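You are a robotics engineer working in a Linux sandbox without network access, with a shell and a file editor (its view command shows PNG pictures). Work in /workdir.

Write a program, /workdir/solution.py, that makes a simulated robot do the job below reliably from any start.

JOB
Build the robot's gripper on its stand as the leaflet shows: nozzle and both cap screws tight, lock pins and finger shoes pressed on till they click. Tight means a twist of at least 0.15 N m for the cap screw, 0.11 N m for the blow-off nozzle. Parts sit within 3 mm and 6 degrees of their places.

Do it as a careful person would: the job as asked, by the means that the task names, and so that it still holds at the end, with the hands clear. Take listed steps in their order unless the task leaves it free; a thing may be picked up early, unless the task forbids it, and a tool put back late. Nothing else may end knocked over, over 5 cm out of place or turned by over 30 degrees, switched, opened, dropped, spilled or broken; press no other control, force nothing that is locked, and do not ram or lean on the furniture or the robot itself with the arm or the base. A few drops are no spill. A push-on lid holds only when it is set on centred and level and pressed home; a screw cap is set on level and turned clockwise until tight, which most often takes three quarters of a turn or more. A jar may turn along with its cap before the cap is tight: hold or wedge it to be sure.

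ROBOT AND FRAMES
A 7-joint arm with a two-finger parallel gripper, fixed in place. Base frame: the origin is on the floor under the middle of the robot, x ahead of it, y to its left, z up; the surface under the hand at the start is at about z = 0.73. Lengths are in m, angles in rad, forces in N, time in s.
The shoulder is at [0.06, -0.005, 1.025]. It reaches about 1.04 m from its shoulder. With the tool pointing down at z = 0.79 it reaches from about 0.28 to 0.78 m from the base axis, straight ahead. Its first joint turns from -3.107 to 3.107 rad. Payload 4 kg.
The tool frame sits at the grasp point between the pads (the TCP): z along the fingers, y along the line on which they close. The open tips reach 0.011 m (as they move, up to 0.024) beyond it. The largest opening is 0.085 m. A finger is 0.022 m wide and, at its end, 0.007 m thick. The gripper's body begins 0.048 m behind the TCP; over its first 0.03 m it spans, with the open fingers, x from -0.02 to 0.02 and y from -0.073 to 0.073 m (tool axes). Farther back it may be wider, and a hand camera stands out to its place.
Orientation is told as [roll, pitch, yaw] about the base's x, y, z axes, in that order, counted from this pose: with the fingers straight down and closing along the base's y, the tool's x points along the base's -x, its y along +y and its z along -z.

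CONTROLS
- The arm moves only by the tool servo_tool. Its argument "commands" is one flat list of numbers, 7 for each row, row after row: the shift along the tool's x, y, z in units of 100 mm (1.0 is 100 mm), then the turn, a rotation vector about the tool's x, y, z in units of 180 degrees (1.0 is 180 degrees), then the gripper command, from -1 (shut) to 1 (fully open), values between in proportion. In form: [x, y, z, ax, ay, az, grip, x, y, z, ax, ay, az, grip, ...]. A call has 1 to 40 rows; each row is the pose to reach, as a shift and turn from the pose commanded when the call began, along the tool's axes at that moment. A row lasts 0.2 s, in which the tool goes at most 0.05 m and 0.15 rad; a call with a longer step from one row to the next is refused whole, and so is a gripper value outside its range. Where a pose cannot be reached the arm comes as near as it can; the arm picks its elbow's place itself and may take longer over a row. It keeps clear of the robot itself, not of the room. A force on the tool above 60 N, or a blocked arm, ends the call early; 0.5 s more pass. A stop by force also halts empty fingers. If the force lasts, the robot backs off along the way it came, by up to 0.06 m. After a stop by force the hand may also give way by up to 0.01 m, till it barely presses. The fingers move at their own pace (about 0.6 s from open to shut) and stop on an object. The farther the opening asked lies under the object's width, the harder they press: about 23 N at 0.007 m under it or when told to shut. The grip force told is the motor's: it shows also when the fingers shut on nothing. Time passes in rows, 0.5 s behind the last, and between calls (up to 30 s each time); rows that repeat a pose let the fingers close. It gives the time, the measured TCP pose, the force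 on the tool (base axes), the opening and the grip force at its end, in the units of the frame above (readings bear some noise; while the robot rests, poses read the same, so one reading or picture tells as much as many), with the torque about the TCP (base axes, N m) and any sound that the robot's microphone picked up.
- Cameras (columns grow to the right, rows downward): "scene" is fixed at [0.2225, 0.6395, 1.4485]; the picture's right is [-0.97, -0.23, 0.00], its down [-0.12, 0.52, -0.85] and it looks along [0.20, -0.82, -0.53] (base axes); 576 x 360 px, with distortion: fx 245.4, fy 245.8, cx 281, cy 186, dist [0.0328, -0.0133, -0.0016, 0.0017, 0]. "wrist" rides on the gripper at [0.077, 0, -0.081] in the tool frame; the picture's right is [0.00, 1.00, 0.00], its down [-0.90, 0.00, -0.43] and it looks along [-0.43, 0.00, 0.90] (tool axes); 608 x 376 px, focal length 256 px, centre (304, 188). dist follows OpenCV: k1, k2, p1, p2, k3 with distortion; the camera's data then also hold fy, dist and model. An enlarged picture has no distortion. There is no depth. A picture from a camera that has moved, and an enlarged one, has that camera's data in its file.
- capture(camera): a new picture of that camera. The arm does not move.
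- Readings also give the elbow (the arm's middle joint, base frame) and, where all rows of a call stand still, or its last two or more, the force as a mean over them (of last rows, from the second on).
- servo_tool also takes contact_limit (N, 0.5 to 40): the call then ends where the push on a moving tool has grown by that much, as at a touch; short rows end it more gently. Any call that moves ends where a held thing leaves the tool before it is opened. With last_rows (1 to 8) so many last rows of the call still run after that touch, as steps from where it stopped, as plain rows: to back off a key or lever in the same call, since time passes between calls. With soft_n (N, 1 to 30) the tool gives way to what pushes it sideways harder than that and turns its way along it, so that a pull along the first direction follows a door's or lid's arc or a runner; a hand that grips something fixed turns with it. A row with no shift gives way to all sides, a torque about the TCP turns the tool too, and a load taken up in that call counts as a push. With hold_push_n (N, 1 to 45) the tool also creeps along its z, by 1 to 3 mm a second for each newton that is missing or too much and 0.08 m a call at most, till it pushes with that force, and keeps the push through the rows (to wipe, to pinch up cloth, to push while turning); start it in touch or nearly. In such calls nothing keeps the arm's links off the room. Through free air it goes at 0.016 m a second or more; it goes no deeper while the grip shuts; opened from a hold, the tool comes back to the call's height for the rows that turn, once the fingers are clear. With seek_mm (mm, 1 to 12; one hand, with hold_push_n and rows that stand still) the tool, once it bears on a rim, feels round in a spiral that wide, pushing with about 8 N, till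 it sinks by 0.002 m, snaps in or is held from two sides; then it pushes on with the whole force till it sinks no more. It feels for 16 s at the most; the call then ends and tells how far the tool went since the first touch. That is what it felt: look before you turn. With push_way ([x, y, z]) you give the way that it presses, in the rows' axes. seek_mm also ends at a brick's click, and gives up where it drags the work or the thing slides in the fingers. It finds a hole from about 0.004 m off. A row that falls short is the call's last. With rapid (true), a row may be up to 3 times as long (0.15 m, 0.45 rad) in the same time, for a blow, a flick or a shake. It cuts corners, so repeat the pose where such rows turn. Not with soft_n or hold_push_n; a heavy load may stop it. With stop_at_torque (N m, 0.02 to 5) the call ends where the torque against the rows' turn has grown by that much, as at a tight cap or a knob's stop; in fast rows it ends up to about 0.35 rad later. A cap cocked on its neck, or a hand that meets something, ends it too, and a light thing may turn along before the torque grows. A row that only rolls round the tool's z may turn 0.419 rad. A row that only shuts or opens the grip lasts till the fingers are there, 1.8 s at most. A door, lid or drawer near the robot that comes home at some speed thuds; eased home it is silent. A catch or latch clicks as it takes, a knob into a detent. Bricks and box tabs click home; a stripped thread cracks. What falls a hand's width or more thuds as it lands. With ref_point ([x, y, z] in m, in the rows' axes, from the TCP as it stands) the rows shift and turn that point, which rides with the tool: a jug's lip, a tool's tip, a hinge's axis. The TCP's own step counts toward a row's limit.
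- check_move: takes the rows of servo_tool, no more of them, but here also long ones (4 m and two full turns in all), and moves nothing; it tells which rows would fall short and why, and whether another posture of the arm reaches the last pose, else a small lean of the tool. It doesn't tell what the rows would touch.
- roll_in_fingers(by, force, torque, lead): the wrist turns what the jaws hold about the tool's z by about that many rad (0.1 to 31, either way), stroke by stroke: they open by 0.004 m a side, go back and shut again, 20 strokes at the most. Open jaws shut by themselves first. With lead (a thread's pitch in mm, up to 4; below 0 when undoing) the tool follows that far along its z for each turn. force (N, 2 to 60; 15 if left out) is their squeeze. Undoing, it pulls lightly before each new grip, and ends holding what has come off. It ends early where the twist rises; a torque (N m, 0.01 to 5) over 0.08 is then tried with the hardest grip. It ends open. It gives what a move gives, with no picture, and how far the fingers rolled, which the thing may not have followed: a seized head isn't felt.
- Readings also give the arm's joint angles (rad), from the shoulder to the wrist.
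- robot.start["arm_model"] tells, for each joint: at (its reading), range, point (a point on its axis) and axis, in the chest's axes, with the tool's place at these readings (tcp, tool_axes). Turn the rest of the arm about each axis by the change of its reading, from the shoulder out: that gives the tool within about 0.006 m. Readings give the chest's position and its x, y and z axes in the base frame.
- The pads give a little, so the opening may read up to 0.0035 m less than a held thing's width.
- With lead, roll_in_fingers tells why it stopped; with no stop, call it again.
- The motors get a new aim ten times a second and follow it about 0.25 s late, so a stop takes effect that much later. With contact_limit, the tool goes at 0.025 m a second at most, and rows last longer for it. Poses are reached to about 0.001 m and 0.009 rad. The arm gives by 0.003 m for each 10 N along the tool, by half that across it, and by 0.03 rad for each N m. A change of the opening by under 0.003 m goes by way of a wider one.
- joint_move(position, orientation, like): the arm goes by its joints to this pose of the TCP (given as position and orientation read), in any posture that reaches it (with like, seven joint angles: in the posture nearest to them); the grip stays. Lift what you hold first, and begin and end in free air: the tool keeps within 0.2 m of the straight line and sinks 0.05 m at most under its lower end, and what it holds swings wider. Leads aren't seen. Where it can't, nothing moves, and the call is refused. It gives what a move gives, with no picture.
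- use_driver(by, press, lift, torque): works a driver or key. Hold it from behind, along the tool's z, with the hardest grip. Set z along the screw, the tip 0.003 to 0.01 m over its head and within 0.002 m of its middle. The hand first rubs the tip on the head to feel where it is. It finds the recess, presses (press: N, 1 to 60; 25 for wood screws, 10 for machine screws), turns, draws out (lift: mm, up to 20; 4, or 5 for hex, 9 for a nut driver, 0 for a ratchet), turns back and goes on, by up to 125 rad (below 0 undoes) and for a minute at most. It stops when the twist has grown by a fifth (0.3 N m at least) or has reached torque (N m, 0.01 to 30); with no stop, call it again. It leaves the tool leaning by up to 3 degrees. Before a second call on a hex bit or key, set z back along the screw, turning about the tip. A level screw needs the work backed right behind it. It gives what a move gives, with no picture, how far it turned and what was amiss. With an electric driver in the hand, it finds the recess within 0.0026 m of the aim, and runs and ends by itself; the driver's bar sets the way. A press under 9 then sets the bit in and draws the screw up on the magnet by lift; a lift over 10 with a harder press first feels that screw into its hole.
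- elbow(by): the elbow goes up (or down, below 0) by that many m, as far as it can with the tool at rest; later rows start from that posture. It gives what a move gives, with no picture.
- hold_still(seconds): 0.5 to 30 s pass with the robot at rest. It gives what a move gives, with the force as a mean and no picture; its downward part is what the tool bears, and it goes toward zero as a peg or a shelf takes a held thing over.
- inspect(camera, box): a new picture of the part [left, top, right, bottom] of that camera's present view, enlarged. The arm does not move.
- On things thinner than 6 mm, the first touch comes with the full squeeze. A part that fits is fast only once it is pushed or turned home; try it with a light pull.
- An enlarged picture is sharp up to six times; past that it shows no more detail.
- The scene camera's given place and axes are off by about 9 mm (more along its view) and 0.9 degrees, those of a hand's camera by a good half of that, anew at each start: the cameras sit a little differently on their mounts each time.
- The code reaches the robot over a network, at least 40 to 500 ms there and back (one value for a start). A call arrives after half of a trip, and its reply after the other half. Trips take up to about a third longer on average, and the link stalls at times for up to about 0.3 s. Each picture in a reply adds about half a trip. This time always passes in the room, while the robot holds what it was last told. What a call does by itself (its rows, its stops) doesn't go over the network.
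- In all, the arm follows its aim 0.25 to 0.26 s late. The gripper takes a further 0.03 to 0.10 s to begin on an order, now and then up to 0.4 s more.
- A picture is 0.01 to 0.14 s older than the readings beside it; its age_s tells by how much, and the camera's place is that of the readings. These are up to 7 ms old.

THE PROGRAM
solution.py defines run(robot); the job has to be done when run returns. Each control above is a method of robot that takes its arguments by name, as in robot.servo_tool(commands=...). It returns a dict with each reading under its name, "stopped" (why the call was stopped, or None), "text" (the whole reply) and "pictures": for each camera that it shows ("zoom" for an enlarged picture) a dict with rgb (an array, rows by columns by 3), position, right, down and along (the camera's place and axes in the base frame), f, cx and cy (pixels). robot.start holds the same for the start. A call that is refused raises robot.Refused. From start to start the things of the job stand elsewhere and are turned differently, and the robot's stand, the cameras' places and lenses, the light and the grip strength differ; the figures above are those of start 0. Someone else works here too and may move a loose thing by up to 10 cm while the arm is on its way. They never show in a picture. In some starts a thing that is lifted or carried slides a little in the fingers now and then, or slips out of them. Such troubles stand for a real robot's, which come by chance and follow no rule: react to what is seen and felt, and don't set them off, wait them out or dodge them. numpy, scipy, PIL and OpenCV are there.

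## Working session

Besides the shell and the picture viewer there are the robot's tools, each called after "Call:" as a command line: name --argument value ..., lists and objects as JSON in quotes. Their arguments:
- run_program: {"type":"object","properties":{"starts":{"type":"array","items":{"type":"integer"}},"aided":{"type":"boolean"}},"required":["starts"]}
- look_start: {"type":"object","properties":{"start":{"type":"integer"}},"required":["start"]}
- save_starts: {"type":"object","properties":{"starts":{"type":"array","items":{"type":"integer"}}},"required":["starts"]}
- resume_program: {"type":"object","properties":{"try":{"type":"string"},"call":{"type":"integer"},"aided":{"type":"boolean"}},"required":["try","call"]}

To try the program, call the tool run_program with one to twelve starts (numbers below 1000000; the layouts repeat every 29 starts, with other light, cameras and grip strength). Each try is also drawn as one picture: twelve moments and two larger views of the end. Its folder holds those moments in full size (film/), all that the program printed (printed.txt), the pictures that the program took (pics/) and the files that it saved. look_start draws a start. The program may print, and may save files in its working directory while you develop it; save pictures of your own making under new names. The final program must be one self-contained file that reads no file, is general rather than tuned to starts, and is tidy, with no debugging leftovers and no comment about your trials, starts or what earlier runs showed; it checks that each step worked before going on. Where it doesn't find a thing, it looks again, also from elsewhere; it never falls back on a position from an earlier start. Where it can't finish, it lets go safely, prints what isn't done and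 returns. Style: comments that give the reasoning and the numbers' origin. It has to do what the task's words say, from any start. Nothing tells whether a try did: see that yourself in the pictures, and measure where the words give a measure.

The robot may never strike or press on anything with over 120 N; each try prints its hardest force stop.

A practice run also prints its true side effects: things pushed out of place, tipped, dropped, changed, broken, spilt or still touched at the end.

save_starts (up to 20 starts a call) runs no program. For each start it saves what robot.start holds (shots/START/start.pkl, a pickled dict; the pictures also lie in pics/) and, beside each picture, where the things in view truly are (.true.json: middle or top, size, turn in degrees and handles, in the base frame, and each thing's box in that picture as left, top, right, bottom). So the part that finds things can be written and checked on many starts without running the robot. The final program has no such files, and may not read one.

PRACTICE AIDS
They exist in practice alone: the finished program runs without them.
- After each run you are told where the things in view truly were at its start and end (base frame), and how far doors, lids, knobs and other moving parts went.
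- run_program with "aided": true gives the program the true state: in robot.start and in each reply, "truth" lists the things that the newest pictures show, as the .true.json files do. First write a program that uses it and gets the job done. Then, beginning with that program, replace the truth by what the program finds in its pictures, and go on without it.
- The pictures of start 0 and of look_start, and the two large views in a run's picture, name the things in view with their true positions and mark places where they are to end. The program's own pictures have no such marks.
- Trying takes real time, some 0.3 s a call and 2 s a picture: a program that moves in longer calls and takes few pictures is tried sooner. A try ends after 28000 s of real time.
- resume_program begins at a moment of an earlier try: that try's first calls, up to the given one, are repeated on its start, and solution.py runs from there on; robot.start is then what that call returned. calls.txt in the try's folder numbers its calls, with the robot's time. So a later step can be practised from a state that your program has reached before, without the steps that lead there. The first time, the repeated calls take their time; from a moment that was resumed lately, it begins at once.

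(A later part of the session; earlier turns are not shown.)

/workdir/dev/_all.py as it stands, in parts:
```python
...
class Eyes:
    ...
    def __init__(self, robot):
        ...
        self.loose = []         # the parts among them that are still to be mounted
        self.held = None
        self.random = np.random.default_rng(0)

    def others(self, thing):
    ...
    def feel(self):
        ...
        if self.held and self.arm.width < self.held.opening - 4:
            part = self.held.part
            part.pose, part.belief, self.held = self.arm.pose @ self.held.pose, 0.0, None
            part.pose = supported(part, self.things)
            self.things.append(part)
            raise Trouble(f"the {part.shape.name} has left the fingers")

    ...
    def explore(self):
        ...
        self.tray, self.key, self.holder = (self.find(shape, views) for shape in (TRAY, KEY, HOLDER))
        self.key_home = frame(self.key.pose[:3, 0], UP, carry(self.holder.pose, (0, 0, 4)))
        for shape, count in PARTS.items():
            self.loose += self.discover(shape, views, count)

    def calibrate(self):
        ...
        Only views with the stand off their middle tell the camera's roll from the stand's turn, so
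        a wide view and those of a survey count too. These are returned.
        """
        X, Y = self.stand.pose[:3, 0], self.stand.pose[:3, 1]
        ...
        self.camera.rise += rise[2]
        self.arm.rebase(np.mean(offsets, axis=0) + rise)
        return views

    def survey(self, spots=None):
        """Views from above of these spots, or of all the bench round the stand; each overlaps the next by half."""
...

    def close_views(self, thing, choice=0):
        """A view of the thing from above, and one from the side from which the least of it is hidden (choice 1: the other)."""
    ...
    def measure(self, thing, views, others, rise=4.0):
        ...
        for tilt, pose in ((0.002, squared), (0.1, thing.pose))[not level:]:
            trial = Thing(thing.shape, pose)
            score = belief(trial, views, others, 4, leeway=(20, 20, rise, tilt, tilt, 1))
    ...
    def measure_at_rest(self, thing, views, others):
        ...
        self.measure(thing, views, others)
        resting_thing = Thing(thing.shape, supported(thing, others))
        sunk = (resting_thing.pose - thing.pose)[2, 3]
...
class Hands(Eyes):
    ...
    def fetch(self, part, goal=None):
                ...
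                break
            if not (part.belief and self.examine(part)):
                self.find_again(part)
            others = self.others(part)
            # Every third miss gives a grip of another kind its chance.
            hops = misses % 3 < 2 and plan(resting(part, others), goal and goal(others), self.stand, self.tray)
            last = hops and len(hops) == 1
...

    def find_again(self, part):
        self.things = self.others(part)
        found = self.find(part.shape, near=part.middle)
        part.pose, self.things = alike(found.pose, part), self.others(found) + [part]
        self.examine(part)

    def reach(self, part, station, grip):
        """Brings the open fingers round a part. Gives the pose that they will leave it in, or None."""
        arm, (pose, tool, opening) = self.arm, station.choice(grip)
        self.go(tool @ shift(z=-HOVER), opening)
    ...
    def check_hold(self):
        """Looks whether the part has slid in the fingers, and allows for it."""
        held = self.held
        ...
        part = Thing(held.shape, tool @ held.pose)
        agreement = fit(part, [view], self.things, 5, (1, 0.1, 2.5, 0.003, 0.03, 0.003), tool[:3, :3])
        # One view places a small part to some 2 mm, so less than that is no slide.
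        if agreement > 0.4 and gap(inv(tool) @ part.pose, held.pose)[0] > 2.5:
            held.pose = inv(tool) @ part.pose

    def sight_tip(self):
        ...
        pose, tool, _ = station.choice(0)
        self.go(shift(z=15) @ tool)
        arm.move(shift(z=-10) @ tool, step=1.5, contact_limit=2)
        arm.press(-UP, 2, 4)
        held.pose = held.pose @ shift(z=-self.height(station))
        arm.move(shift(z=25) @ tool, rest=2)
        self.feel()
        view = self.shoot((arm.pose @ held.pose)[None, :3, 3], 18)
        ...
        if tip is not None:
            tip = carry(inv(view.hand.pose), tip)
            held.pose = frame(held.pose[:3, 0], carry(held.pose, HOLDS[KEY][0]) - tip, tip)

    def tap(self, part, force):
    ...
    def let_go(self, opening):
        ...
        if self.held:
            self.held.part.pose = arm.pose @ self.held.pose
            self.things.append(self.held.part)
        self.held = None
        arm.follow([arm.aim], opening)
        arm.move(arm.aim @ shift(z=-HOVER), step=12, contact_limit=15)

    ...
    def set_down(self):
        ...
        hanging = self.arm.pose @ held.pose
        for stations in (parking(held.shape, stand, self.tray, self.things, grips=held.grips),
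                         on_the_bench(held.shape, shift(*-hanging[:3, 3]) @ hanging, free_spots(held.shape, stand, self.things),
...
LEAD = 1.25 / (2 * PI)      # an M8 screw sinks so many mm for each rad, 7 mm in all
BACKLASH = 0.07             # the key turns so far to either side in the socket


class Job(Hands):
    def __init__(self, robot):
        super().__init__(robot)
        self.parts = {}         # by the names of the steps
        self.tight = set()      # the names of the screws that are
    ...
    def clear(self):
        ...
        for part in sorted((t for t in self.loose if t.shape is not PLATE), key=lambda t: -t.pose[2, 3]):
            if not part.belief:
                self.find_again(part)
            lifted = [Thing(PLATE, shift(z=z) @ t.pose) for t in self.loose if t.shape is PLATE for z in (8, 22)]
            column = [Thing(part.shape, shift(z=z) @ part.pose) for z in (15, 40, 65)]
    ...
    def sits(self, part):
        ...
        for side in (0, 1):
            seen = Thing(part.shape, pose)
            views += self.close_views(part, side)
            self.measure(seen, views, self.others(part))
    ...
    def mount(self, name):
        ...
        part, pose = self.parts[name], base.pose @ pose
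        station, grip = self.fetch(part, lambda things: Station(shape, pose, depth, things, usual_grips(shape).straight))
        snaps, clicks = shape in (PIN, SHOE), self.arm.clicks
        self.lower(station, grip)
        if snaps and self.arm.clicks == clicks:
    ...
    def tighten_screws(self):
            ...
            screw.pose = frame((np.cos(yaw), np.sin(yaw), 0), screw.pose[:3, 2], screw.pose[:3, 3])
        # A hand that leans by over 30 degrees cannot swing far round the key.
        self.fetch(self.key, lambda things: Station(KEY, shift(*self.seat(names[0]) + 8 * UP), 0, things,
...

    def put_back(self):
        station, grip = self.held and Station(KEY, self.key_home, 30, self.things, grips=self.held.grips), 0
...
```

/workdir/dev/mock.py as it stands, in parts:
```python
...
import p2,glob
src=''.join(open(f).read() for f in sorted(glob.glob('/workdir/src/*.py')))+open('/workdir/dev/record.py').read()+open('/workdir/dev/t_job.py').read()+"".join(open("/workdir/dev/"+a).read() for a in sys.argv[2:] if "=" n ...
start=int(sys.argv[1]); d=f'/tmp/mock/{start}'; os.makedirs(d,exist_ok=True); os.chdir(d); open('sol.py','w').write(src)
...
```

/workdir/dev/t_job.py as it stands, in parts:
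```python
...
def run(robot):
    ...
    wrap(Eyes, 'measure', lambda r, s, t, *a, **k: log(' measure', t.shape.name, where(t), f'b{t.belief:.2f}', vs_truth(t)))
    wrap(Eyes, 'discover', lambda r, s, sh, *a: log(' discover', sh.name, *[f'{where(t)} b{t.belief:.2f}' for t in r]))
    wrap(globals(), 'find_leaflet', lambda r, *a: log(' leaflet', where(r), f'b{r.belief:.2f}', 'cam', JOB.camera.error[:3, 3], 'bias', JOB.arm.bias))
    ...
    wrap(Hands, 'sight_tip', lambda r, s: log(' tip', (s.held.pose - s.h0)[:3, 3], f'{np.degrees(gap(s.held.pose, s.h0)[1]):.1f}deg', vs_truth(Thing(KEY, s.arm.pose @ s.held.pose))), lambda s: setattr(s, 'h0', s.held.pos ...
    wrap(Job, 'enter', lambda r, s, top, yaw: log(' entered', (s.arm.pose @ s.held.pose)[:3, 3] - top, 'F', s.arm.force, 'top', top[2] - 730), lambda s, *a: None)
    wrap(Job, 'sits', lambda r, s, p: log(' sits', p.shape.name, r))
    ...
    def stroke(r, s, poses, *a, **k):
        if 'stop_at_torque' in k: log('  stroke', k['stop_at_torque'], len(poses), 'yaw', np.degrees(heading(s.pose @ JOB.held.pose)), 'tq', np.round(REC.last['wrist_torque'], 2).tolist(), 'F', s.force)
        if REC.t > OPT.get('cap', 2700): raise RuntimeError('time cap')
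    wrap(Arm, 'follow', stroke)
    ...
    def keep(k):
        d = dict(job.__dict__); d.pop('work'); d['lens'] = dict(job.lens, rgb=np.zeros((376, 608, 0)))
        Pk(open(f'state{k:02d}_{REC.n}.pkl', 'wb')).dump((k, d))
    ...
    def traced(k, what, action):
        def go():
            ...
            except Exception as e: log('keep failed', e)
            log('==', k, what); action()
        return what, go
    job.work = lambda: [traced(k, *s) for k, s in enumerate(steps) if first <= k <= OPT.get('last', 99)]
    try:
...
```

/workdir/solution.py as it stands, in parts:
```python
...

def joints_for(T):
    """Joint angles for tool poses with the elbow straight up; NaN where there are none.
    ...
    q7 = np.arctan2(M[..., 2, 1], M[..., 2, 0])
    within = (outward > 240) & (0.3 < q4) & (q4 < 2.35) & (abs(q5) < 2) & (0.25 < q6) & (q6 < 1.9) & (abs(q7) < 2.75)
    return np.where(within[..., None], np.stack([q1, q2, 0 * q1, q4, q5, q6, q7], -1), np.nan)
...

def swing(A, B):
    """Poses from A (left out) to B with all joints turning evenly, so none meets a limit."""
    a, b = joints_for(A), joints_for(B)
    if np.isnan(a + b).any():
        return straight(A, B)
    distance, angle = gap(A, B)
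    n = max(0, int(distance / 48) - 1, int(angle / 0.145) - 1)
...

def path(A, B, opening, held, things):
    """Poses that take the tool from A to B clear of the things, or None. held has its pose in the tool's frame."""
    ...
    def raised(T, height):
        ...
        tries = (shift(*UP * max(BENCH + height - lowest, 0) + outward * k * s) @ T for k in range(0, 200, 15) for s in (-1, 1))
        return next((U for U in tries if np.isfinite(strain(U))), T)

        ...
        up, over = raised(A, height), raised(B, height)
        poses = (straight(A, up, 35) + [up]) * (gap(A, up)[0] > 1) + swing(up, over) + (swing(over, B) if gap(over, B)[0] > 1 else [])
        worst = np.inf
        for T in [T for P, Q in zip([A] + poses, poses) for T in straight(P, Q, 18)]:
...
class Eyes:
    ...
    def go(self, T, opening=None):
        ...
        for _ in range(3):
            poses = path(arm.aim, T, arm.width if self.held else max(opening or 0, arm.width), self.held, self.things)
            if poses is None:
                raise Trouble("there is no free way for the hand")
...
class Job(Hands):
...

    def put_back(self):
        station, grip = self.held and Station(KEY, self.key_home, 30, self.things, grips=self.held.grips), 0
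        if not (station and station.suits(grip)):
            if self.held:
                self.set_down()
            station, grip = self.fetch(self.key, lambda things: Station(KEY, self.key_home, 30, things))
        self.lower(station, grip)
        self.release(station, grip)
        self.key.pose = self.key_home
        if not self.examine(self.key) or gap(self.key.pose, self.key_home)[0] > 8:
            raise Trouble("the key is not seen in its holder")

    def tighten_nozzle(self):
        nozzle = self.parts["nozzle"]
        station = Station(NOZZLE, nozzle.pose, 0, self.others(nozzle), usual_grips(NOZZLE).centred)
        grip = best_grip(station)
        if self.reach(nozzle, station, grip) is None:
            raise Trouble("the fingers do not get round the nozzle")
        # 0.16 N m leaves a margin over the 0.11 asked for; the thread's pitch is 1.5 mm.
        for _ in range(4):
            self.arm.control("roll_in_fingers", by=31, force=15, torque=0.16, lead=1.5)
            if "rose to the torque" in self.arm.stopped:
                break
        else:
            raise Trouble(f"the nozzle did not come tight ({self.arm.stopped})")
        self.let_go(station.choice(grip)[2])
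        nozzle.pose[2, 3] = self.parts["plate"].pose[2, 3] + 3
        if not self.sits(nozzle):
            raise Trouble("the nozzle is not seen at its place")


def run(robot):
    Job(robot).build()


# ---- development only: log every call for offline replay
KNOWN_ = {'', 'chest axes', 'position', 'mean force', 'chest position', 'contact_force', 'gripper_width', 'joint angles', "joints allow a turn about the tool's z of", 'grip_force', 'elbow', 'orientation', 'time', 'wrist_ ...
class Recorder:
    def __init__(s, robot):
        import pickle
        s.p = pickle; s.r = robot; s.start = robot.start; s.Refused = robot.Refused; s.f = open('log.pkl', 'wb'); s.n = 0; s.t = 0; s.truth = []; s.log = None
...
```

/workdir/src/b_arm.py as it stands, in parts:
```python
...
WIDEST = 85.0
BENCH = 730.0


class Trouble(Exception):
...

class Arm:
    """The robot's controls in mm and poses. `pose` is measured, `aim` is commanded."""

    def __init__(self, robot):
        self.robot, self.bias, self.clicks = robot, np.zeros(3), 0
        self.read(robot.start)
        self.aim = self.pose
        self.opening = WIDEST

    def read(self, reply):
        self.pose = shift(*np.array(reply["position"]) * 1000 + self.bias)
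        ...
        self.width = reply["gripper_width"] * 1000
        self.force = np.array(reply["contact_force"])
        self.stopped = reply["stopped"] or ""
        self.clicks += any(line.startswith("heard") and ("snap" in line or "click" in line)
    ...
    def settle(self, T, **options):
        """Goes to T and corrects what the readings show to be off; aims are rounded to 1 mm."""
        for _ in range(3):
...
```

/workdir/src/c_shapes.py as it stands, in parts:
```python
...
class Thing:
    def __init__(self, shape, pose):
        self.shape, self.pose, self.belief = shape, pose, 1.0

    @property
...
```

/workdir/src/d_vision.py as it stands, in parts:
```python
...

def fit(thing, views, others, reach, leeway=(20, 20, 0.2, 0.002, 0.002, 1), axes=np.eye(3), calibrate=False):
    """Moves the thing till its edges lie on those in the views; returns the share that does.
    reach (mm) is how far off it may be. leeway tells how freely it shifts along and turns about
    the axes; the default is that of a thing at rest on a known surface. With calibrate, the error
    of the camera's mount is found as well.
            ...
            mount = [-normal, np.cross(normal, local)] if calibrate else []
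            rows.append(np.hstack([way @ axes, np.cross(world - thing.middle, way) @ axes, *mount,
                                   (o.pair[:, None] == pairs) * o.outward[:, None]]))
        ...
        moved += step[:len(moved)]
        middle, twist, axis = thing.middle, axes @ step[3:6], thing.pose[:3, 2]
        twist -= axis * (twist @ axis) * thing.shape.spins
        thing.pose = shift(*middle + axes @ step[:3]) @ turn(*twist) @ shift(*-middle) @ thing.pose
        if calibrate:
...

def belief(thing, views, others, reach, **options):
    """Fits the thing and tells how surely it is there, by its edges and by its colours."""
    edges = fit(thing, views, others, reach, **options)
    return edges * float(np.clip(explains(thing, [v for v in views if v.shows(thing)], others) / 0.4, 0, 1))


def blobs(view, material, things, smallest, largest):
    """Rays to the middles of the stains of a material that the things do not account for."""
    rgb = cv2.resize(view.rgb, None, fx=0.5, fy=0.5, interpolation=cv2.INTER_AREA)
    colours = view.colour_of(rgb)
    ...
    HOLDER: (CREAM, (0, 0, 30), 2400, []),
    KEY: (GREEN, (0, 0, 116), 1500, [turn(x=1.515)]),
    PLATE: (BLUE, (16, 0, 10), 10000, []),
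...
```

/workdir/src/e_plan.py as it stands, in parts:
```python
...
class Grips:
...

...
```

```bash
cd /workdir; cp -r src /tmp/src_023; python3 - <<'EOF'
import re
def sub(f,a,b,n=1):
    s=open(f).read(); assert s.count(a)>=1,(f,a); assert n!=1 or s.count(a)==1,(f,a,s.count(a)); open(f,'w').write(s.replace(a,b))
A='src/b_arm.py'
sub(A,'''BENCH = 730.0
''','''BENCH = 730.0
GIVE = 0.3                                                  # the arm yields so many mm for each N along the tool
''')
sub(A,'''class Arm:
''','''def nearest_on(poses, T):
    """The pose nearest to T on the straight lines through these poses; a rad counts as 100 mm."""
    points = np.array([np.r_[(inv(T) @ P)[:3, 3], 100 * rotation_vector(inv(T) @ P)] for P in poses])
    starts, lines = points[:-1], np.diff(points, axis=0)
    points = starts + lines * np.clip(-(starts * lines).sum(1) / ((lines ** 2).sum(1) + 1e-9), 0, 1)[:, None]
    point = points[np.linalg.norm(points, axis=1).argmin()]
    return T @ shift(*point[:3]) @ turn(*point[3:] / 100)


class Arm:
''')
sub(A,'''    """The robot's controls in mm and poses. `pose` is measured, `aim` is commanded."""
''','''    """The robot's controls in mm and poses. `pose` is measured, `aim` is commanded.

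    Each pose is missed by half a mm or so in a way of its own, so the aim is reckoned from the rows where it can be.
    """
''')
sub(A,'''        self.force = np.array(reply["contact_force"])
''','''        self.force, self.torque = np.array(reply["contact_force"]), np.array(reply["wrist_torque"])
''')
sub(A,'''                self.aim = self.pose
                return False
            self.aim = chunk[-1]
''','''                self.aim = nearest_on([self.aim, *chunk], self.pose) if "row's line" in self.stopped else self.pose
                return False
            self.aim = chunk[-1]
''')
sub(A,'''"""Goes to T and corrects what the readings show to be off; aims are rounded to 1 mm."""''','''"""Goes to T and corrects what the readings show to be off by more than usual."""''')
sub(A,'''**options)
        self.aim = self.pose

    def raise_elbow''','''**options)
        if not self.stopped:
            self.aim = shift(*way * (((self.pose - poses[-1])[:3, 3] - GIVE * self.force) @ way)) @ poses[-1]

    def raise_elbow''')

V='src/d_vision.py'
sub(V,'''def belief(thing, views, others, reach, **options):
    """Fits the thing and tells how surely it is there, by its edges and by its colours."""
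    edges = fit(thing, views, others, reach, **options)
    return edges * float(np.clip(explains(thing, [v for v in views if v.shows(thing)], others) / 0.4, 0, 1))
''','''def belief(thing, views, others, reach, **options):
    """Fits the thing and tells how surely it is there, by its edges and by its colours.

    Where the robot has put a part itself, the edges count for more: steel may have the colour of what is under it.
    """
    edges = fit(thing, views, others, reach, **options)
    colours = explains(thing, [v for v in views if v.shows(thing)], others) / 0.4
    return edges * float(np.clip(colours, 0.7 * thing.placed, 1))
''')
sub(V,'''[turn(x=1.515)]),''','''[turn(x=1.515), turn(x=1.25), turn(x=1.88)]),      # flat, or propped at an end''')
sub(V,'''    _, score, _, corner = cv2.minMaxLoc(cv2.matchTemplate(edges, pattern, cv2.TM_CCOEFF_NORMED))
    eye, ray = view.pose[:3, 3], view.rays(np.add(corner, half))
    return eye + ray * (pose[2, 3] - eye[2]) / ray[2] if score > 0.3 else None      # a true tip scores over 0.4''',
'''    scores = cv2.matchTemplate(edges, pattern, cv2.TM_CCOEFF_NORMED)
    eye, rays = view.pose[:3, 3], view.rays(np.indices(scores.shape)[::-1].reshape(2, -1).T + half)
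    tips = eye + rays * (pose[2, 3] - eye[2]) / rays[:, 2:]
    scores = scores.ravel() * (abs((tips - pose[:3, 3]) @ view.hand.pose[:3, 1]) < 3.5)     # the pads allow no more
    return tips[scores.argmax()] if scores.max() > 0.3 else None        # a true tip scores over 0.4''')

C='src/c_shapes.py'
sub(C,'''    def __init__(self, shape, pose):
        self.shape, self.pose, self.belief = shape, pose, 1.0
''','''    def __init__(self, shape, pose, placed=False):
        self.shape, self.pose, self.belief, self.placed = shape, pose, 1.0, placed
''')

E='src/e_plan.py'
sub(E,'''def parking(shape, stand, tray, things, **options):
    """Stations at which to set a part down for a while: the tray's holes for thin ones, else the bench."""
    name = SCREW.name if shape is KEY else shape.name
    if name not in TRAY_HOLES:
        return on_the_bench(shape, np.eye(4), free_spots(shape, stand, things), things, **options)
    holes, _, depth = TRAY_HOLES[name]
    # A part that has entered its hole slides down the rest by itself; the key is led to the bottom.
    depth = depth if shape is KEY else 6
    poses = [tray.pose @ shift(x, y, 28 - depth) @ turn(z=yaw) for x, y in holes
             for yaw in np.arange(0, 2 * PI, PI / 4 if shape is KEY else 2 * PI)]
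    return [Station(shape, pose, depth, things, **options) for pose in poses
            if clearance(Thing(shape, shift(z=depth) @ pose), [t for t in things if t is not tray]) > 3]
''','''def parking(shape, site, things, **options):
    """Stations at which to set a part down for a while: the key's holder, the tray's holes for thin parts, else the bench."""
    if shape is KEY:
        stations = [Station(KEY, site.key_home @ turn(z=k * PI / 4), KEY_DEPTH, things, **options) for k in range(8)]
        for station in stations[1:]:
            station.cost += 1           # it should end as it stood at first
        return stations
    if shape.name not in TRAY_HOLES:
        return on_the_bench(shape, np.eye(4), free_spots(shape, site.stand, things), things, **options)
    # A part that is 6 mm in its hole slides down the rest by itself.
    tops = [site.tray.pose @ shift(x, y, 28) for x, y in TRAY_HOLES[shape.name][0]]
    return [Station(shape, top @ shift(z=-6), 6, things, **options) for top in tops
            if clearance(Thing(shape, top), [t for t in things if t is not site.tray]) > 3]
''')
sub(E,'''def plan(start, goal, stand, tray):''','''def plan(start, goal, site):''')
sub(E,'''parking(start.shape, stand, tray, start.things)''','''parking(start.shape, site, start.things)''')
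sub(E,'''spots = free_spots(start.shape, stand, start.things)[:1]''','''spots = free_spots(start.shape, site.stand, start.things)[:1]''')
sub(E,'''LEANS = np''','''KEY_DEPTH = 30.0    # so far the key goes into its holder
LEANS = np''')
sub(E,'''        self.straight = self.poses[:, 2, 2] < -0.999
''','''        self.straight, self.steep = self.poses[:, 2, 2] < -0.999, self.poses[:, 2, 2] < -0.85       # up to 30 degrees
''')
sub(E,'''24 if shape.spins else 2 if shape is SHOE else 1)         # turns''','''24 if shape.spins else 2 if shape in (SHOE, KEY) else 1)      # turns''')
EOF
grep -n "spins = spins" src/e_plan.py; cat dev/p2.py | head -60
```

```text
66:        spins = spins or (24 if shape.spins else 2 if shape in (SHOE, KEY) else 1)      # turns that change nothing
from p1 import *
import p1
def prep(s):
    TH=layout(s)
    for t in TH:
        if t.shape not in PARTS: continue
        if t.tilt>30 and t.shape is not DOWEL: t.pose=turn(z=heading(t.pose))@SIGNS[t.shape][3][0] if t.tilt<150 else turn(z=heading(t.pose))@UPSIDE_DOWN; t.pose=shift(*t.centre-t.middle)@t.pose
    return TH
if __name__=='__main__':
  for a in sys.argv[1:]:
    s,name=a.split(':'); TH=prep(int(s)); S=inv(TH[0].pose)
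    for t in TH:
        if t.shape.name.split()[-1]==name:
            o=[x for x in TH if x is not t]
            near=sorted([(round(clearance(t,[x],40)+0,1) if False else round(x.distance(t.skin()).min(),1),x.shape.name) for x in o])[:3]
            print(a,'S',carry(S,t.middle).round(0),'r %.0f'%np.linalg.norm((t.middle-SHOULDER)[:2]),'tilt',t.tilt,'yaw-az %.0f'%np.degrees((heading(t.pose)-np.arctan2(t.middle[1],t.middle[0]-60)+PI)%(2*PI)-PI),near)
```

```bash
cd /workdir; cat > dev/ed.py <<'EOF'
def sub(f,a,b,n=1):
    s=open(f).read(); assert s.count(a)>=1,(f,a); assert n!=1 or s.count(a)==1,(f,a,s.count(a)); open(f,'w').write(s.replace(a,b))
def cut(f,a,b,new):
    s=open(f).read(); i=s.index(a); j=s.index(b,i); open(f,'w').write(s[:i]+new+s[j:])
A,C,V,E,F,G=('/workdir/src/'+n+'.py' for n in ('b_arm','c_shapes','d_vision','e_plan','f_hand','g_job'))
T='/workdir/dev/t_job.py'
EOF
python3 - <<'EOF'
exec(open('/workdir/dev/ed.py').read())
sub(E,'''2 if shape in (SHOE, KEY) else 1)      # turns''','''2 if shape is SHOE else 1)         # turns''')

# ---- looking
sub(F,'''        self.held = None
        self.random''','''        self.held = None
        self.dropped = None     # a part that has fallen and is not yet found
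        self.random''')
sub(F,'''            part = self.held.part
            part.pose, part.belief, self.held = self.arm.pose @ self.held.pose, 0.0, None
            part.pose = supported(part, self.things)
            self.things.append(part)
''','''            part = self.dropped = self.held.part
            part.pose, self.held = self.arm.pose @ self.held.pose, None
''')
sub(F,'''        self.key_home = frame(self.key.pose[:3, 0], UP, carry(self.holder.pose, (0, 0, 4)))
        for shape, count in PARTS.items():
            self.loose += self.discover(shape, views, count)
''','''        self.key_home = frame(self.key.pose[:3, 0], UP, carry(self.holder.pose, (0, 0, 34 - KEY_DEPTH)))
        # A part that stays hidden might be built over, so there are further looks from other places.
        for again in range(3):
            missing = {shape: count - sum(t.shape is shape for t in self.loose) for shape, count in PARTS.items()}
            if again and any(missing.values()):
                views = self.survey(vary=True)
            for shape, count in missing.items():
                self.loose += self.discover(shape, views, count)
''')
sub(F,'''        a wide view and those of a survey count too. These are returned.
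''','''        a wide view and those of a survey count too. All of them are returned, the wide one first.
''')
sub(F,'''        self.arm.rebase(np.mean(offsets, axis=0) + rise)
        return views
''','''        self.arm.rebase(np.mean(offsets, axis=0) + rise)
        return views + close
''')
cut(F,'    def survey(self','    def close_views','''    def survey(self, spots=None, vary=False):
        """Views from above of these spots, or of all the bench round the stand; each overlaps the next by half."""
        if spots is None:
            spots = carry(self.stand.pose, [(x, y, 0) for row, y in enumerate((250, 90, -70, -230))
                                            for x in (-360, -160, 40, 240, 440)[::(-1) ** row]])
        field = np.array([(-210, -125, 0), (210, -125, 0), (210, 125, 0), (-210, 125, 0)]) @ self.stand.pose[:3, :3].T
        offset, lean = self.random.uniform(-1, 1, (2, 3)) * ((70, 70, 0), (0.3, 0.3, 0)) * vary
        return [view for spot in spots + offset
                for view in self.look(spot, spot + field, 440 - 50 * vary, lean, self.stand.pose[:3, 1])]

    def discover(self, shape, views, wanted, near=None):
        """Up to so many new things of a shape. Doubtful ones count only after a close look."""
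        def allowed(point):
            # The job's things lie within half a metre of the stand, unless they have been moved or dropped.
            return any(np.linalg.norm((point - centre)[:2]) < radius
                       for centre, radius in ((self.stand.pose[:3, 3], 520), (near, 200)) if centre is not None)

        kept = []
        for thing in search(shape, views, self.things, wanted, allowed)[:wanted + 3] if wanted else ():
            if len(kept) < wanted and all(np.linalg.norm(t.middle - thing.middle) > shape.radius / 2 for t in kept):
                others = list(self.things)
                self.things.append(thing)
                resting_pose = supported(thing, others)
                if thing.belief > SURE and thing.upright and gap(resting_pose, thing.pose)[0] < 4:
                    thing.pose = resting_pose
                    kept.append(thing)
                # What seems to float is a pattern on some other thing.
                elif self.examine(thing) and (clearance(thing, others, 4) < 4 or thing.belief > 0.65):
                    kept.append(thing)
                else:
                    self.forget(thing)
        return kept

    def find(self, shape, views=(), near=None):
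        """A new thing of a shape: from these views, else round the point near, else anywhere."""
        found = self.discover(shape, views, 1)
        if not found and near is not None:
            spots = near * (1, 1, 0) + BENCH * UP + np.outer((-60, 0, 60), self.stand.pose[:3, 1] + self.stand.pose[:3, 0])
            found = self.discover(shape, self.survey(spots), 1, near)
        found = found or self.discover(shape, self.survey(vary=True), 1, near)
        if not found:
            raise Trouble(f"the {shape.name} is not to be seen")
        return found[0]

''')
sub(F,'trial = Thing(thing.shape, pose)','trial = Thing(thing.shape, pose, thing.placed)')
sub(F,'resting_thing = Thing(thing.shape, supported(thing, others))','resting_thing = Thing(thing.shape, supported(thing, others), thing.placed)')

# ---- handling
sub(F,'''            if not (part.belief and self.examine(part)):
''','''            if not self.examine(part):
''')
sub(F,'''goal and goal(others), self.stand, self.tray)''','''goal and goal(others), self)''')
cut(F,'    def find_again','    def reach','''    def find_again(self, part):
        """Looks for a part that is no longer where it was."""
        self.dropped, self.things = part, self.others(part)
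        found = self.find(part.shape, near=part.middle)
        part.pose, part.placed = alike(found.pose, part), False
        self.dropped, self.things = None, self.others(found) + [part]
        self.examine(part)

''')
sub(F,'''        self.dropped = None     # a part that has fallen and is not yet found''','''        self.dropped = None     # a part that has fallen or been moved, and is not yet found''')
sub(F,'self.dropped','self.lost',0)
sub(F,'self.lost = None     #','self.lost = None        #')
sub(F,'''        """Looks whether the part has slid in the fingers, and allows for it."""''','''        """Looks whether the part has slid down in the fingers, and allows for it."""''')
sub(F,'''fit(part, [view], self.things, 5, (1, 0.1, 2.5, 0.003, 0.03, 0.003), tool[:3, :3])
        # One view places a small part to some 2 mm, so less than that is no slide.
        if agreement > 0.4 and gap(inv(tool) @ part.pose, held.pose)[0] > 2.5:
            held.pose = inv(tool) @ part.pose
''','''fit(part, [view], self.things, 5, (0.1, 0.1, 5, 0.003, 0.003, 0.003))
        slide = (part.pose - tool @ held.pose)[2, 3]
        # One view places a small part to some 2 mm, so less than that is no slide.
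        if agreement > 0.4 and slide < -2:
            held.pose = inv(tool) @ shift(z=slide) @ tool @ held.pose
''')
sub(V,'''leeway=(20, 20, 0.2, 0.002, 0.002, 1), axes=np.eye(3), calibrate=False):''','''leeway=(20, 20, 0.2, 0.002, 0.002, 1), calibrate=False):''')
sub(V,'''    the axes; the default''','''    the base's axes; the default''')
sub(V,'''[way @ axes, np.cross(world - thing.middle, way) @ axes, *mount,''','''[way, np.cross(world - thing.middle, way), *mount,''')
sub(V,'thing.middle, axes @ step[3:6], thing','thing.middle, step[3:6], thing')
sub(V,'shift(*middle + axes @ step[:3])','shift(*middle + step[:3])')
sub(F,'''        self.go(shift(z=15) @ tool)
        arm.move(shift(z=-10) @ tool, step=1.5, contact_limit=2)
        arm.press(-UP, 2, 4)
        held.pose = held.pose @ shift(z=-self.height(station))
        arm.move(shift(z=25) @ tool, rest=2)
''','''        self.go(shift(z=25) @ tool)
        arm.move(shift(z=-10) @ tool, step=1.5, contact_limit=2)
        arm.press(-UP, 2, 4)
        self.feel()
        held.pose = held.pose @ shift(z=-self.height(station))
        arm.move(shift(z=25) @ arm.aim, rest=2)
''')
sub(F,'''            self.held.part.pose = arm.pose @ self.held.pose
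            self.things.append(self.held.part)
        self.held = None
        arm.follow([arm.aim], opening)
''','''            self.held.part.pose, self.held.part.placed = arm.pose @ self.held.pose, True
            self.things.append(self.held.part)
        self.held = None
        arm.follow([shift(z=GIVE * max(arm.force[2], 0)) @ arm.aim], opening)       # else the arm would spring forward
''')
sub(F,'parking(held.shape, stand, self.tray, self.things','parking(held.shape, self, self.things')

# ---- the job
sub(G,'''BACKLASH = 0.07             # the key turns so far to either side in the socket
''','''BACKLASH = 0.07             # the key turns so far to either side in the socket
# The key's tip gets this far under a screw's top: in the socket, in its chamfer if the flats don't match, on its rim.
IN_SOCKET, IN_CHAMFER, ON_RIM = 4.1, 1.1, -1.1
# The chamfer leads the tip in from 1.1 mm off; these are the places to try round the likeliest one.
TRIALS = [np.zeros(3)] * 2 + [radius * np.array([np.cos(a), np.sin(a), 0]) for radius, count in ((1.4, 6), (2.8, 12))
                              for a in np.arange(count) * 2 * PI / count]
''')
sub(G,'''                try:
                    action()
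''','''                try:
                    if self.lost:
                        self.find_again(self.lost)
                    action()
''')
sub(G,'''            if not part.belief:
                self.find_again(part)
''','')
sub(G,'''            seen = Thing(part.shape, pose)
''','''            seen = Thing(part.shape, pose, placed=True)
''')
sub(G,'''        station, grip = self.fetch(part, lambda things: Station(shape, pose, depth, things, usual_grips(shape).straight))
        snaps, clicks = shape in (PIN, SHOE), self.arm.clicks
''','''        snaps, grips = shape in (PIN, SHOE), usual_grips(shape)
        # A push from a leaning hand would tip the part, which only a thin one in a loose hole forgives.
        allowed = grips.steep if shape.spins and not snaps else grips.straight
        station, grip = self.fetch(part, lambda things: Station(shape, pose, depth, things, allowed))
        clicks = self.arm.clicks
''')
cut(G,'        # A hand that leans by over 30','    def put_back','''        # A hand that leans more cannot swing far round the key; held by its ends, the handle hides least of the tip.
        grips = usual_grips(KEY)
        self.fetch(self.key, lambda things: Station(KEY, shift(*self.seat(names[0]) + 8 * UP), 0, things,
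                                                    grips.steep & (grips.width == 72), spins=12))
        self.sight_tip()
        for name in names:
            self.drive(self.parts[name], self.seat(name))
            self.tight.add(name)

    def seat(self, name):
        """Where the middle of a screw's top is when it is tight."""
        return carry(self.parts["body"].pose @ STEPS[name][2], (0, 0, 26 - 7))

    def key_at(self, point, yaw, rise=0.0):
        """The tool's pose that has the key upright, with its tip so far above the point."""
        return shift(*point + rise * UP) @ turn(z=yaw) @ inv(self.held.pose)

    def key_tip(self):
        return (self.arm.pose @ self.held.pose)[:3, 3]

    def key_yaw(self, near):
        return near + (heading(self.arm.pose @ self.held.pose) - near + PI) % (2 * PI) - PI

    def turn_key(self, a, b, step, **options):
        """Turns the key about its tip from yaw a to b, following the thread; gives the yaw that it got to."""
        arm, tip = self.arm, self.key_tip()
        poses = [self.key_at(tip, yaw, (yaw - a) * LEAD) for yaw in np.linspace(a, b, 2 + int(abs(a - b) / step))]
        arm.follow(straight(arm.aim, poses[1]) + poses[2:], **options)
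        self.feel()
        return self.key_yaw((a + b) / 2)

    def stroke(self, point):
        """The first and the last yaw of the longest turn of the key at this point."""
        yaws = np.arange(0, 4 * PI, PI / 48)
        within = np.isfinite(strain(np.array([self.key_at(point, yaw, 5) for yaw in yaws])))
        arc = max((yaws[list(run)] for fine, run in itertools.groupby(range(len(yaws)), within.__getitem__) if fine),
                  key=len, default=[0])
        if arc[-1] - arc[0] < 2:
            raise Trouble("the arm cannot swing the key")
        return min(arc[-1], arc[0] + 5.5), arc[0]

    def sight_screw(self, screw, yaw):
        """Holds the key over a screw and looks where that is now; driving shifts the plate in its play."""
        self.go(self.key_at(carry(screw.pose, (0, 0, 26)), yaw, 35))
        view, seen = self.shoot(carry(screw.pose, SCREW.corners), 8), Thing(SCREW, screw.pose)
        others = [Thing(KEY, view.hand.pose @ self.held.pose), *self.others(screw)]
        if fit(seen, [view], others, 5, (5, 5, 0.05, 0.002, 0.002, 1)) > 0.4:
            screw.pose = shift(*(seen.pose - screw.pose)[:2, 3]) @ screw.pose

    def drive(self, screw, seat):
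        """Turns a screw tight in strokes round the key, which need not lie along the tool's axis."""
        arm, (first, last), left = self.arm, self.stroke(seat), None
        start = first - (first - heading(screw.pose)) % (PI / 3)
        self.sight_screw(screw, start)
        for _ in range(40):
            if not self.enter(screw, start):
                self.sight_tip()
                self.sight_screw(screw, start)
                left = None
                if not self.enter(screw, start):
                    raise Trouble("the key does not go into the screw")
            if left is not None:
                # The key pivots a little in the fingers. Its tip left the socket where it has now come back,
                # so what the two readings differ by tells the tip's true place.
                now = arm.pose @ self.held.pose
                error = np.linalg.solve((left - now)[:2, :2], (now - left)[:2, 3])
                self.move_tip(carry(self.held.pose, (*np.clip(0.6 * error, -1, 1), 0)))
            entered, yaw = self.key_tip(), self.key_yaw(start)
            height = (carry(screw.pose, (0, 0, 26))[2] + entered[2] + IN_SOCKET) / 2 + (yaw - start) * LEAD / 2
            yaw, tight = self.turn_in(yaw, last)
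            top = np.r_[self.key_tip()[:2], height + (yaw - self.key_yaw(yaw)) * 0]
            return

''')
sub(F,'''            tip = carry(inv(view.hand.pose), tip)
            held.pose = frame(held.pose[:3, 0], carry(held.pose, HOLDS[KEY][0]) - tip, tip)
''','''            self.move_tip(carry(inv(view.hand.pose), tip))

    def move_tip(self, tip):
        """Notes that the held key has pivoted about its handle till its tip is here in the tool's frame."""
        pose = self.held.pose
        self.held.pose = frame(pose[:3, 0], carry(pose, HOLDS[KEY][0]) - tip, tip)
''')
EOF
```

```text
(no output)
```

```bash
cd /workdir; python3 - <<'EOF'
exec(open('/workdir/dev/ed.py').read())
sub(A,'def joints_for(T):','def joints_for(T, most_roll=2.75):')
sub(A,'(abs(q7) < 2.75)','(abs(q7) < most_roll)')
sub(A,'''def swing(A, B):
    """Poses from A (left out) to B with all joints turning evenly, so none meets a limit."""
    a, b = joints_for(A), joints_for(B)
    if np.isnan(a + b).any():
        return straight(A, B)
''','''def swing(A, B, roll=0.0):
    """Poses from A (left out) to B with all joints turning evenly, so none meets a limit.

    roll is the last joint's reading at A; a twist may have left it beyond half a turn.
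    """
    a, b = joints_for(A, np.inf), joints_for(B)
    if np.isnan(a + b).any():
        return straight(A, B)
    a[6] += 2 * PI * round((roll - a[6]) / (2 * PI))
''')
sub(E,'def path(A, B, opening, held, things):','def path(A, B, roll, opening, held, things):')
sub(E,'if np.isfinite(strain(U))), T)','if np.isfinite(joints_for(U, np.inf)).all()), T)')
sub(E,'''        poses = (straight(A, up, 35) + [up]) * (gap(A, up)[0] > 1) + swing(up, over) + (swing(over, B) if gap(over, B)[0] > 1 else [])
''','''        over = over if np.isfinite(strain(over)) else B
        poses = (straight(A, up, 35) + [up]) * (gap(A, up)[0] > 1) + swing(up, over, roll)
        poses += swing(over, B) if gap(over, B)[0] > 1 else []
''')
sub(F,'''            poses = path(arm.aim, T, arm.width if self.held else max(opening or 0, arm.width), self.held, self.things)
''','''            widest = arm.width if self.held else max(opening or 0, arm.width)
            poses = path(arm.aim, T, arm.joints[6], widest, self.held, self.things)
''')

cut(G,'    def turn_key','    def put_back','''    def turn_key(self, a, b, step, **options):
        """Turns the key about its tip from yaw a to b, following the thread; gives the yaw that it got to."""
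        arm, tip = self.arm, self.key_tip()
        poses = [self.key_at(tip, yaw, (yaw - a) * LEAD) for yaw in np.linspace(a, b, 2 + int(abs(a - b) / step))]
        arm.follow(straight(arm.aim, poses[1]) + poses[2:], **options)
        self.feel()
        return self.key_yaw((a + b) / 2)

    def key_range(self, point):
        """The first and the last yaw of a stroke at this point: five sixths of a turn and a little, if the arm can."""
        yaws = np.arange(0, 4 * PI, 0.02)
        within = np.isfinite(strain(np.array([self.key_at(point, yaw, 5) for yaw in yaws])))
        arc = max((yaws[list(run)] for fine, run in itertools.groupby(range(len(yaws)), within.__getitem__) if fine),
                  key=len, default=[0])
        if arc[-1] - arc[0] < 2:
            raise Trouble("the arm cannot swing the key")
        return min(arc[-1] - 0.03, arc[0] + 5.26), arc[0] - 0.12

    def sight_screw(self, screw, yaw):
        """Holds the key over a screw and looks where its top is now; driving shifts the plate in its play."""
        self.go(self.key_at(carry(screw.pose, (0, 0, 26)), yaw, 35))
        view, seen = self.shoot(carry(screw.pose, SCREW.corners), 8), Thing(SCREW, screw.pose)
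        others = [Thing(KEY, view.hand.pose @ self.held.pose), *self.others(screw)]
        if fit(seen, [view], others, 5, (5, 5, 0.05, 0.002, 0.002, 1)) > 0.4:
            screw.pose = shift(*(seen.pose - screw.pose)[:2, 3]) @ screw.pose
        return carry(screw.pose, (0, 0, 26))

    def drive(self, screw, seat):
        """Turns a screw tight in strokes round the key, which need not lie along the tool's axis."""
        arm, (first, last), left = self.arm, self.key_range(seat), None
        start = first - (first - heading(screw.pose)) % (PI / 3)
        top = self.sight_screw(screw, start)
        for _ in range(40):
            if not self.enter(top, start):
                self.sight_tip()
                top, left = self.sight_screw(screw, start), None
                if not self.enter(top, start):
                    raise Trouble("the key does not go into the screw")
            if left is not None:
                self.compare_tips(left)
            height, entered = (top[2] + self.key_tip()[2] + IN_SOCKET) / 2, self.key_yaw(start)
            socket, tight = self.stroke(entered, last)
            left = arm.pose @ self.held.pose
            top = np.r_[left[:2, 3], height - (entered - socket) * LEAD]
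            screw.pose = shift(*top - 26 * UP)
            poses = [self.key_at(top, socket, rise) for rise in (-2, 1, 4, 7, 7, 7)]
            if tight:
                arm.follow(poses + [self.key_at(top, socket, rise) for rise in (15, 25)])
                if top[2] > seat[2] + 2.5:
                    raise Trouble(f"the screw binds {top[2] - seat[2]:.0f} mm above its seat")
                return
            start = first - (first - socket) % (PI / 3)
            back = np.linspace(socket, start, 2 + int(abs(start - socket) / 0.145))[1:]
            arm.follow(poses + [self.key_at(top, yaw, 7) for yaw in back])
        raise Trouble("the screw does not come tight")

    def compare_tips(self, left):
        """The key pivots a little in the fingers as it turns; this finds by how much.

        Its tip is back in the socket that it left at the pose left, so the two poses must have the true tip in common.
        """
        now = self.arm.pose @ self.held.pose
        change, miss = (left - now)[:2, :2], (now - left)[:2, 3]
        error = np.linalg.solve(change.T @ change + 0.7 * np.eye(2), change.T @ miss)       # damped, for the socket has play
        self.move_tip(carry(self.held.pose, (*np.clip(error, -1, 1), 0)))

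    def stroke(self, yaw, last):
        """Turns the key in the socket and eases it off; gives the socket's yaw and whether the screw is tight."""
        arm, tight = self.arm, False
        # A fast stroke runs on after its stop, so that only feels for the seat. From there a slow one
        # goes on to 0.24 N m, which leaves a margin over the 0.15 asked for.
        yaw = self.turn_key(yaw, last, 0.142, stop_at_torque=0.12)
        if "torque" in arm.stopped:
            eased = self.turn_key(yaw, yaw + BACKLASH, 0.1)
            yaw = self.turn_key(eased, max(yaw - 0.65, last - 0.3), 0.02, stop_at_torque=0.24)
            tight = "torque" in arm.stopped
        return self.turn_key(yaw, yaw + BACKLASH, 0.1), tight

    def enter(self, top, yaw):
        """Pokes round a screw's top till the key is in the socket; tells whether it is."""
        arm = self.arm

        def depth():
            return top[2] - self.key_tip()[2]

        for offset in TRIALS:
            arm.move(self.key_at(top + offset, yaw, 5), step=4, rest=1, contact_limit=4)
            touched = not arm.move(self.key_at(top + offset, yaw, -9), step=1.2, contact_limit=4)
            self.feel()
            if touched and (ON_RIM + IN_CHAMFER) / 2 < depth() < IN_SOCKET - 0.8:
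                arm.press(-UP, 5, 4)
                if depth() < (IN_CHAMFER + IN_SOCKET) / 2:
                    # Within a sixth of a turn the flats match.
                    tip = self.key_tip()
                    arm.press(-UP, 5, [shift(*tip) @ turn(z=-angle) @ shift(*-tip) @ arm.aim
                                       for angle in np.linspace(0.07, 1.12, 16)], stop_at_torque=0.12)
            reached = depth()
            if touched and (IN_CHAMFER + IN_SOCKET) / 2 < reached < IN_SOCKET + 2.5:
                return True
            arm.move(shift(z=7 + max(reached, 0)) @ arm.aim, step=4)
            if reached < ON_RIM - 2:        # the key has slid down in the fingers
                break
        return False

''')
cut(G,'    def put_back','def run','''    def put_back(self):
        def home(things, **options):
            return Station(KEY, self.key_home, KEY_DEPTH, things, **options)

        station, grip = self.held and home(self.things, grips=self.held.grips), 0
        if not (station and station.suits(grip)):
            if self.held:
                self.set_down()
            station, grip = self.fetch(self.key, home)
        self.lower(station, grip)
        self.release(station, grip)
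        self.key.pose = self.key_home
        if not self.examine(self.key) or gap(self.key.pose, self.key_home)[0] > 8:
            raise Trouble("the key is not seen in its holder")
        self.review()

    def review(self):
        """Looks anew at the plate and the body, which twisting shifts in their play; what they carry goes along."""
        for name, part in self.parts.items():
            _, below, pose, _ = STEPS[name]
            pose = self.parts.get(below, self.stand).pose @ pose
            part.pose = shift(z=(part.pose - pose)[2, 3]) @ pose
            if part.shape in (PLATE, BODY):
                self.sits(part)

    def tighten_nozzle(self):
        arm, nozzle = self.arm, self.parts["nozzle"]
        station = Station(NOZZLE, nozzle.pose, 0, self.others(nozzle), usual_grips(NOZZLE).centred)
        grip = best_grip(station)
        if self.reach(nozzle, station, grip) is None:
            raise Trouble("the fingers do not get round the nozzle")
        # 0.16 N m leaves a margin over the 0.11 asked for; the thread's pitch is 1.5 mm.
        for _ in range(4):
            arm.control("roll_in_fingers", by=31, force=15, torque=0.16, lead=1.5)
            if "rose to the torque" in arm.stopped:
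                break
        else:
            raise Trouble(f"the nozzle did not come tight ({arm.stopped})")
        # All the twisting has turned the plate to the end of its play; the nozzle is a handle to centre it by.
        place = self.stand.pose @ STEPS["plate"][2] @ STEPS["nozzle"][2]
        arm.follow([arm.aim], 0)
        arm.move(shift(*(place - arm.pose)[:2, 3]) @ arm.aim, step=0.5, rest=2, contact_limit=8)
        self.let_go(station.choice(grip)[2])
        nozzle.pose = shift(z=self.parts["plate"].pose[2, 3] + 3 - nozzle.pose[2, 3]) @ nozzle.pose
        self.review()
        if not self.sits(nozzle):
            raise Trouble("the nozzle is not seen at its place")


''')
sub(G,'''            self.tight.add(name)
''','''            self.tight.add(name)
''')
sub(A,'''        self.force, self.torque = np.array(reply["contact_force"]), np.array(reply["wrist_torque"])
''','''        self.force = np.array(reply["contact_force"])
''')
# trace wrappers
sub(T,"""wrap(Job, 'enter', lambda r, s, top, yaw: log(' entered', (s.arm.pose @ s.held.pose)[:3, 3] - top, 'F', s.arm.force, 'top', top[2] - 730), lambda s, *a: None)""",
"""wrap(Job, 'enter', lambda r, s, top, yaw: log(' entered' if r else ' NOT in', (s.arm.pose @ s.held.pose)[:3, 3] - top, 'F', s.arm.force, 'top', top[2] - 730))
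    wrap(Job, 'sight_screw', lambda r, s, sc, yaw: log(' screw', (sc.pose - s.h0)[:2, 3], vs_truth(sc)), lambda s, sc, yaw: setattr(s, 'h0', sc.pose))
    wrap(Job, 'compare_tips', lambda r, s, left: log('  tips', (s.held.pose - s.h0)[:3, 3]), lambda s, left: setattr(s, 'h0', s.held.pose))
    wrap(Job, 'key_range', lambda r, s, p: log(' range', np.degrees(r[0] - r[1])))
    wrap(Job, 'review', lambda r, s: log(' review', *[(carry(inv(s.stand.pose), s.parts['plate'].pose[:3, 3])[:2].round(1), round(np.degrees(heading(inv(s.stand.pose) @ s.parts['plate'].pose)), 1))]))""")
sub(T,"""        if REC.t > OPT""","""        if k.get('contact_limit') == 4 and JOB.held and not r: log('  poke', carry(inv(JOB.stand.pose), JOB.key_tip()))
        if REC.t > OPT""")
sub(T,"lambda r, s, sh, *a: log(' discover'","lambda r, s, sh, v, w, *a: w and log(' discover'")
sub(T,"""        d = dict(job.__dict__); d.pop('work');""","""        d = dict(job.__dict__); d.pop('work'); d.pop('h0', 0);""")
EOF
grep -n "plan(\|parking(\|path(" dev/*.py | grep -v "^dev/_all\|t_job" | cut -c1-140; sed -n 1,40p dev/p1.py | cut -c1-220; python3 dev/build.py; python3 -m pyflakes solution.py 2>/dev/null | head; timeout 550 python3 dev/mock.py 3 | tail -5
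```

```text
dev/p1.py:22:        others=j.others(part); h=plan(resting(part,others),None,stand,tray); o+=f' PARK {part.shape.name.split()[-1]} {describe
dev/p1.py:31:                h=plan(resting(key[0],others),goal,stand,tray)
dev/p1.py:35:            part=max(c,key=lambda t:t.upright); others=j.others(part); t1=time.time(); h=plan(resting(part,others),Station(shap
dev/p3.py:5:    up=parking(shape,stand,tray,TH); ly=[st for r in SIGNS[shape][3] if abs(r[2,2])<.3 for st in on_the_bench(shape,r,free_spots
dev/prof.py:4:cProfile.run("runpy.run_path(sys.argv[0],run_name='__main__')",'/tmp/prof')
"""offline planner test on all layouts, with true poses"""
from common import *
import json,time,pickle
def layout(s):
    T=[t for c in ('scene','wrist') for t in json.load(open(f'/workdir/shots/{s}/pics/000_{c}.true.json'))['things']]
    L=[(0,0,{'truth':T})]
    if s in STARTS: L=load(f'016_start{s}')
    return true_things(L)
def describe(hops): return 'NONE' if not hops else '>'.join(f"{np.degrees(angle_between(-a.choice(g)[1][:3,2],UP)):.0f}/{np.degrees(angle_between(-b.choice(g)[1][:3,2],UP)):.0f}" for a,g,b in hops)+f" c{sum(a.cost[:,g].m
if __name__=='__main__':
  for s in [int(a) for a in sys.argv[1:]] or range(29):
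    TH=layout(s); t0=time.time(); stand,tray=TH[:2]; o=''
    j=Job.__new__(Job); j.stand,j.tray,j.things,j.mounted=stand,tray,TH,{}
    j.loose=[t for t in TH if t.shape in PARTS]
    for t in j.loose:
        if t.tilt>30 and t.shape is not DOWEL: t.pose=turn(z=heading(t.pose))@SIGNS[t.shape][3][0] if t.tilt<150 else turn(z=heading(t.pose))@UPSIDE_DOWN; t.pose=shift(*t.centre-t.middle)@t.pose
        elif t.tilt>30: t.pose=at_rest(DOWEL,LYING); t.pose=shift(t.centre[0],t.centre[1],730)@t.pose; t.late=True
        elif t.shape is not SHOE and t.shape is not NOZZLE and abs(t.pose[2,3]-730)<1.1: t.pose[2,3]=730
    def park(part):
        global o
        if getattr(part,'late',0): return
        others=j.others(part); h=plan(resting(part,others),None,stand,tray); o+=f' PARK {part.shape.name.split()[-1]} {describe(h)};'
        if h: part.pose=h[-1][2].pose
    j.park=park; j.clear()
    for name,shape,base,pose,depth in STEPS:
        pose=j.mounted[base].pose@pose
        if name=='nozzle':
            key=[t for t in TH if t.shape is KEY]
            if key:
                g=usual_grips(KEY); others=j.others(key[0]); goal=Station(KEY,shift(z=31)@j.mounted['left screw'].pose,0,others,g.centred&(g.width==18),12)
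                h=plan(resting(key[0],others),goal,stand,tray)
                if not h or len(h)>1: o+=f' key {describe(h)};'
        c=[t for t in j.loose if t.shape is shape]
        if c:
            part=max(c,key=lambda t:t.upright); others=j.others(part); t1=time.time(); h=plan(resting(part,others),Station(shape,pose,depth,others,usual_grips(shape).straight),stand,tray)
            d=describe(h)
            if not h or len(h)>1 or float(d.split('c')[-1])>1.5 or time.time()-t1>3: o+=f' {name} {d} {time.time()-t1:.0f}s;'
            j.loose.remove(part)
        else: part=Thing(shape,pose); j.things.append(part)
        part.pose=pose; j.mounted[name]=part
543 calls, cpu 230
```

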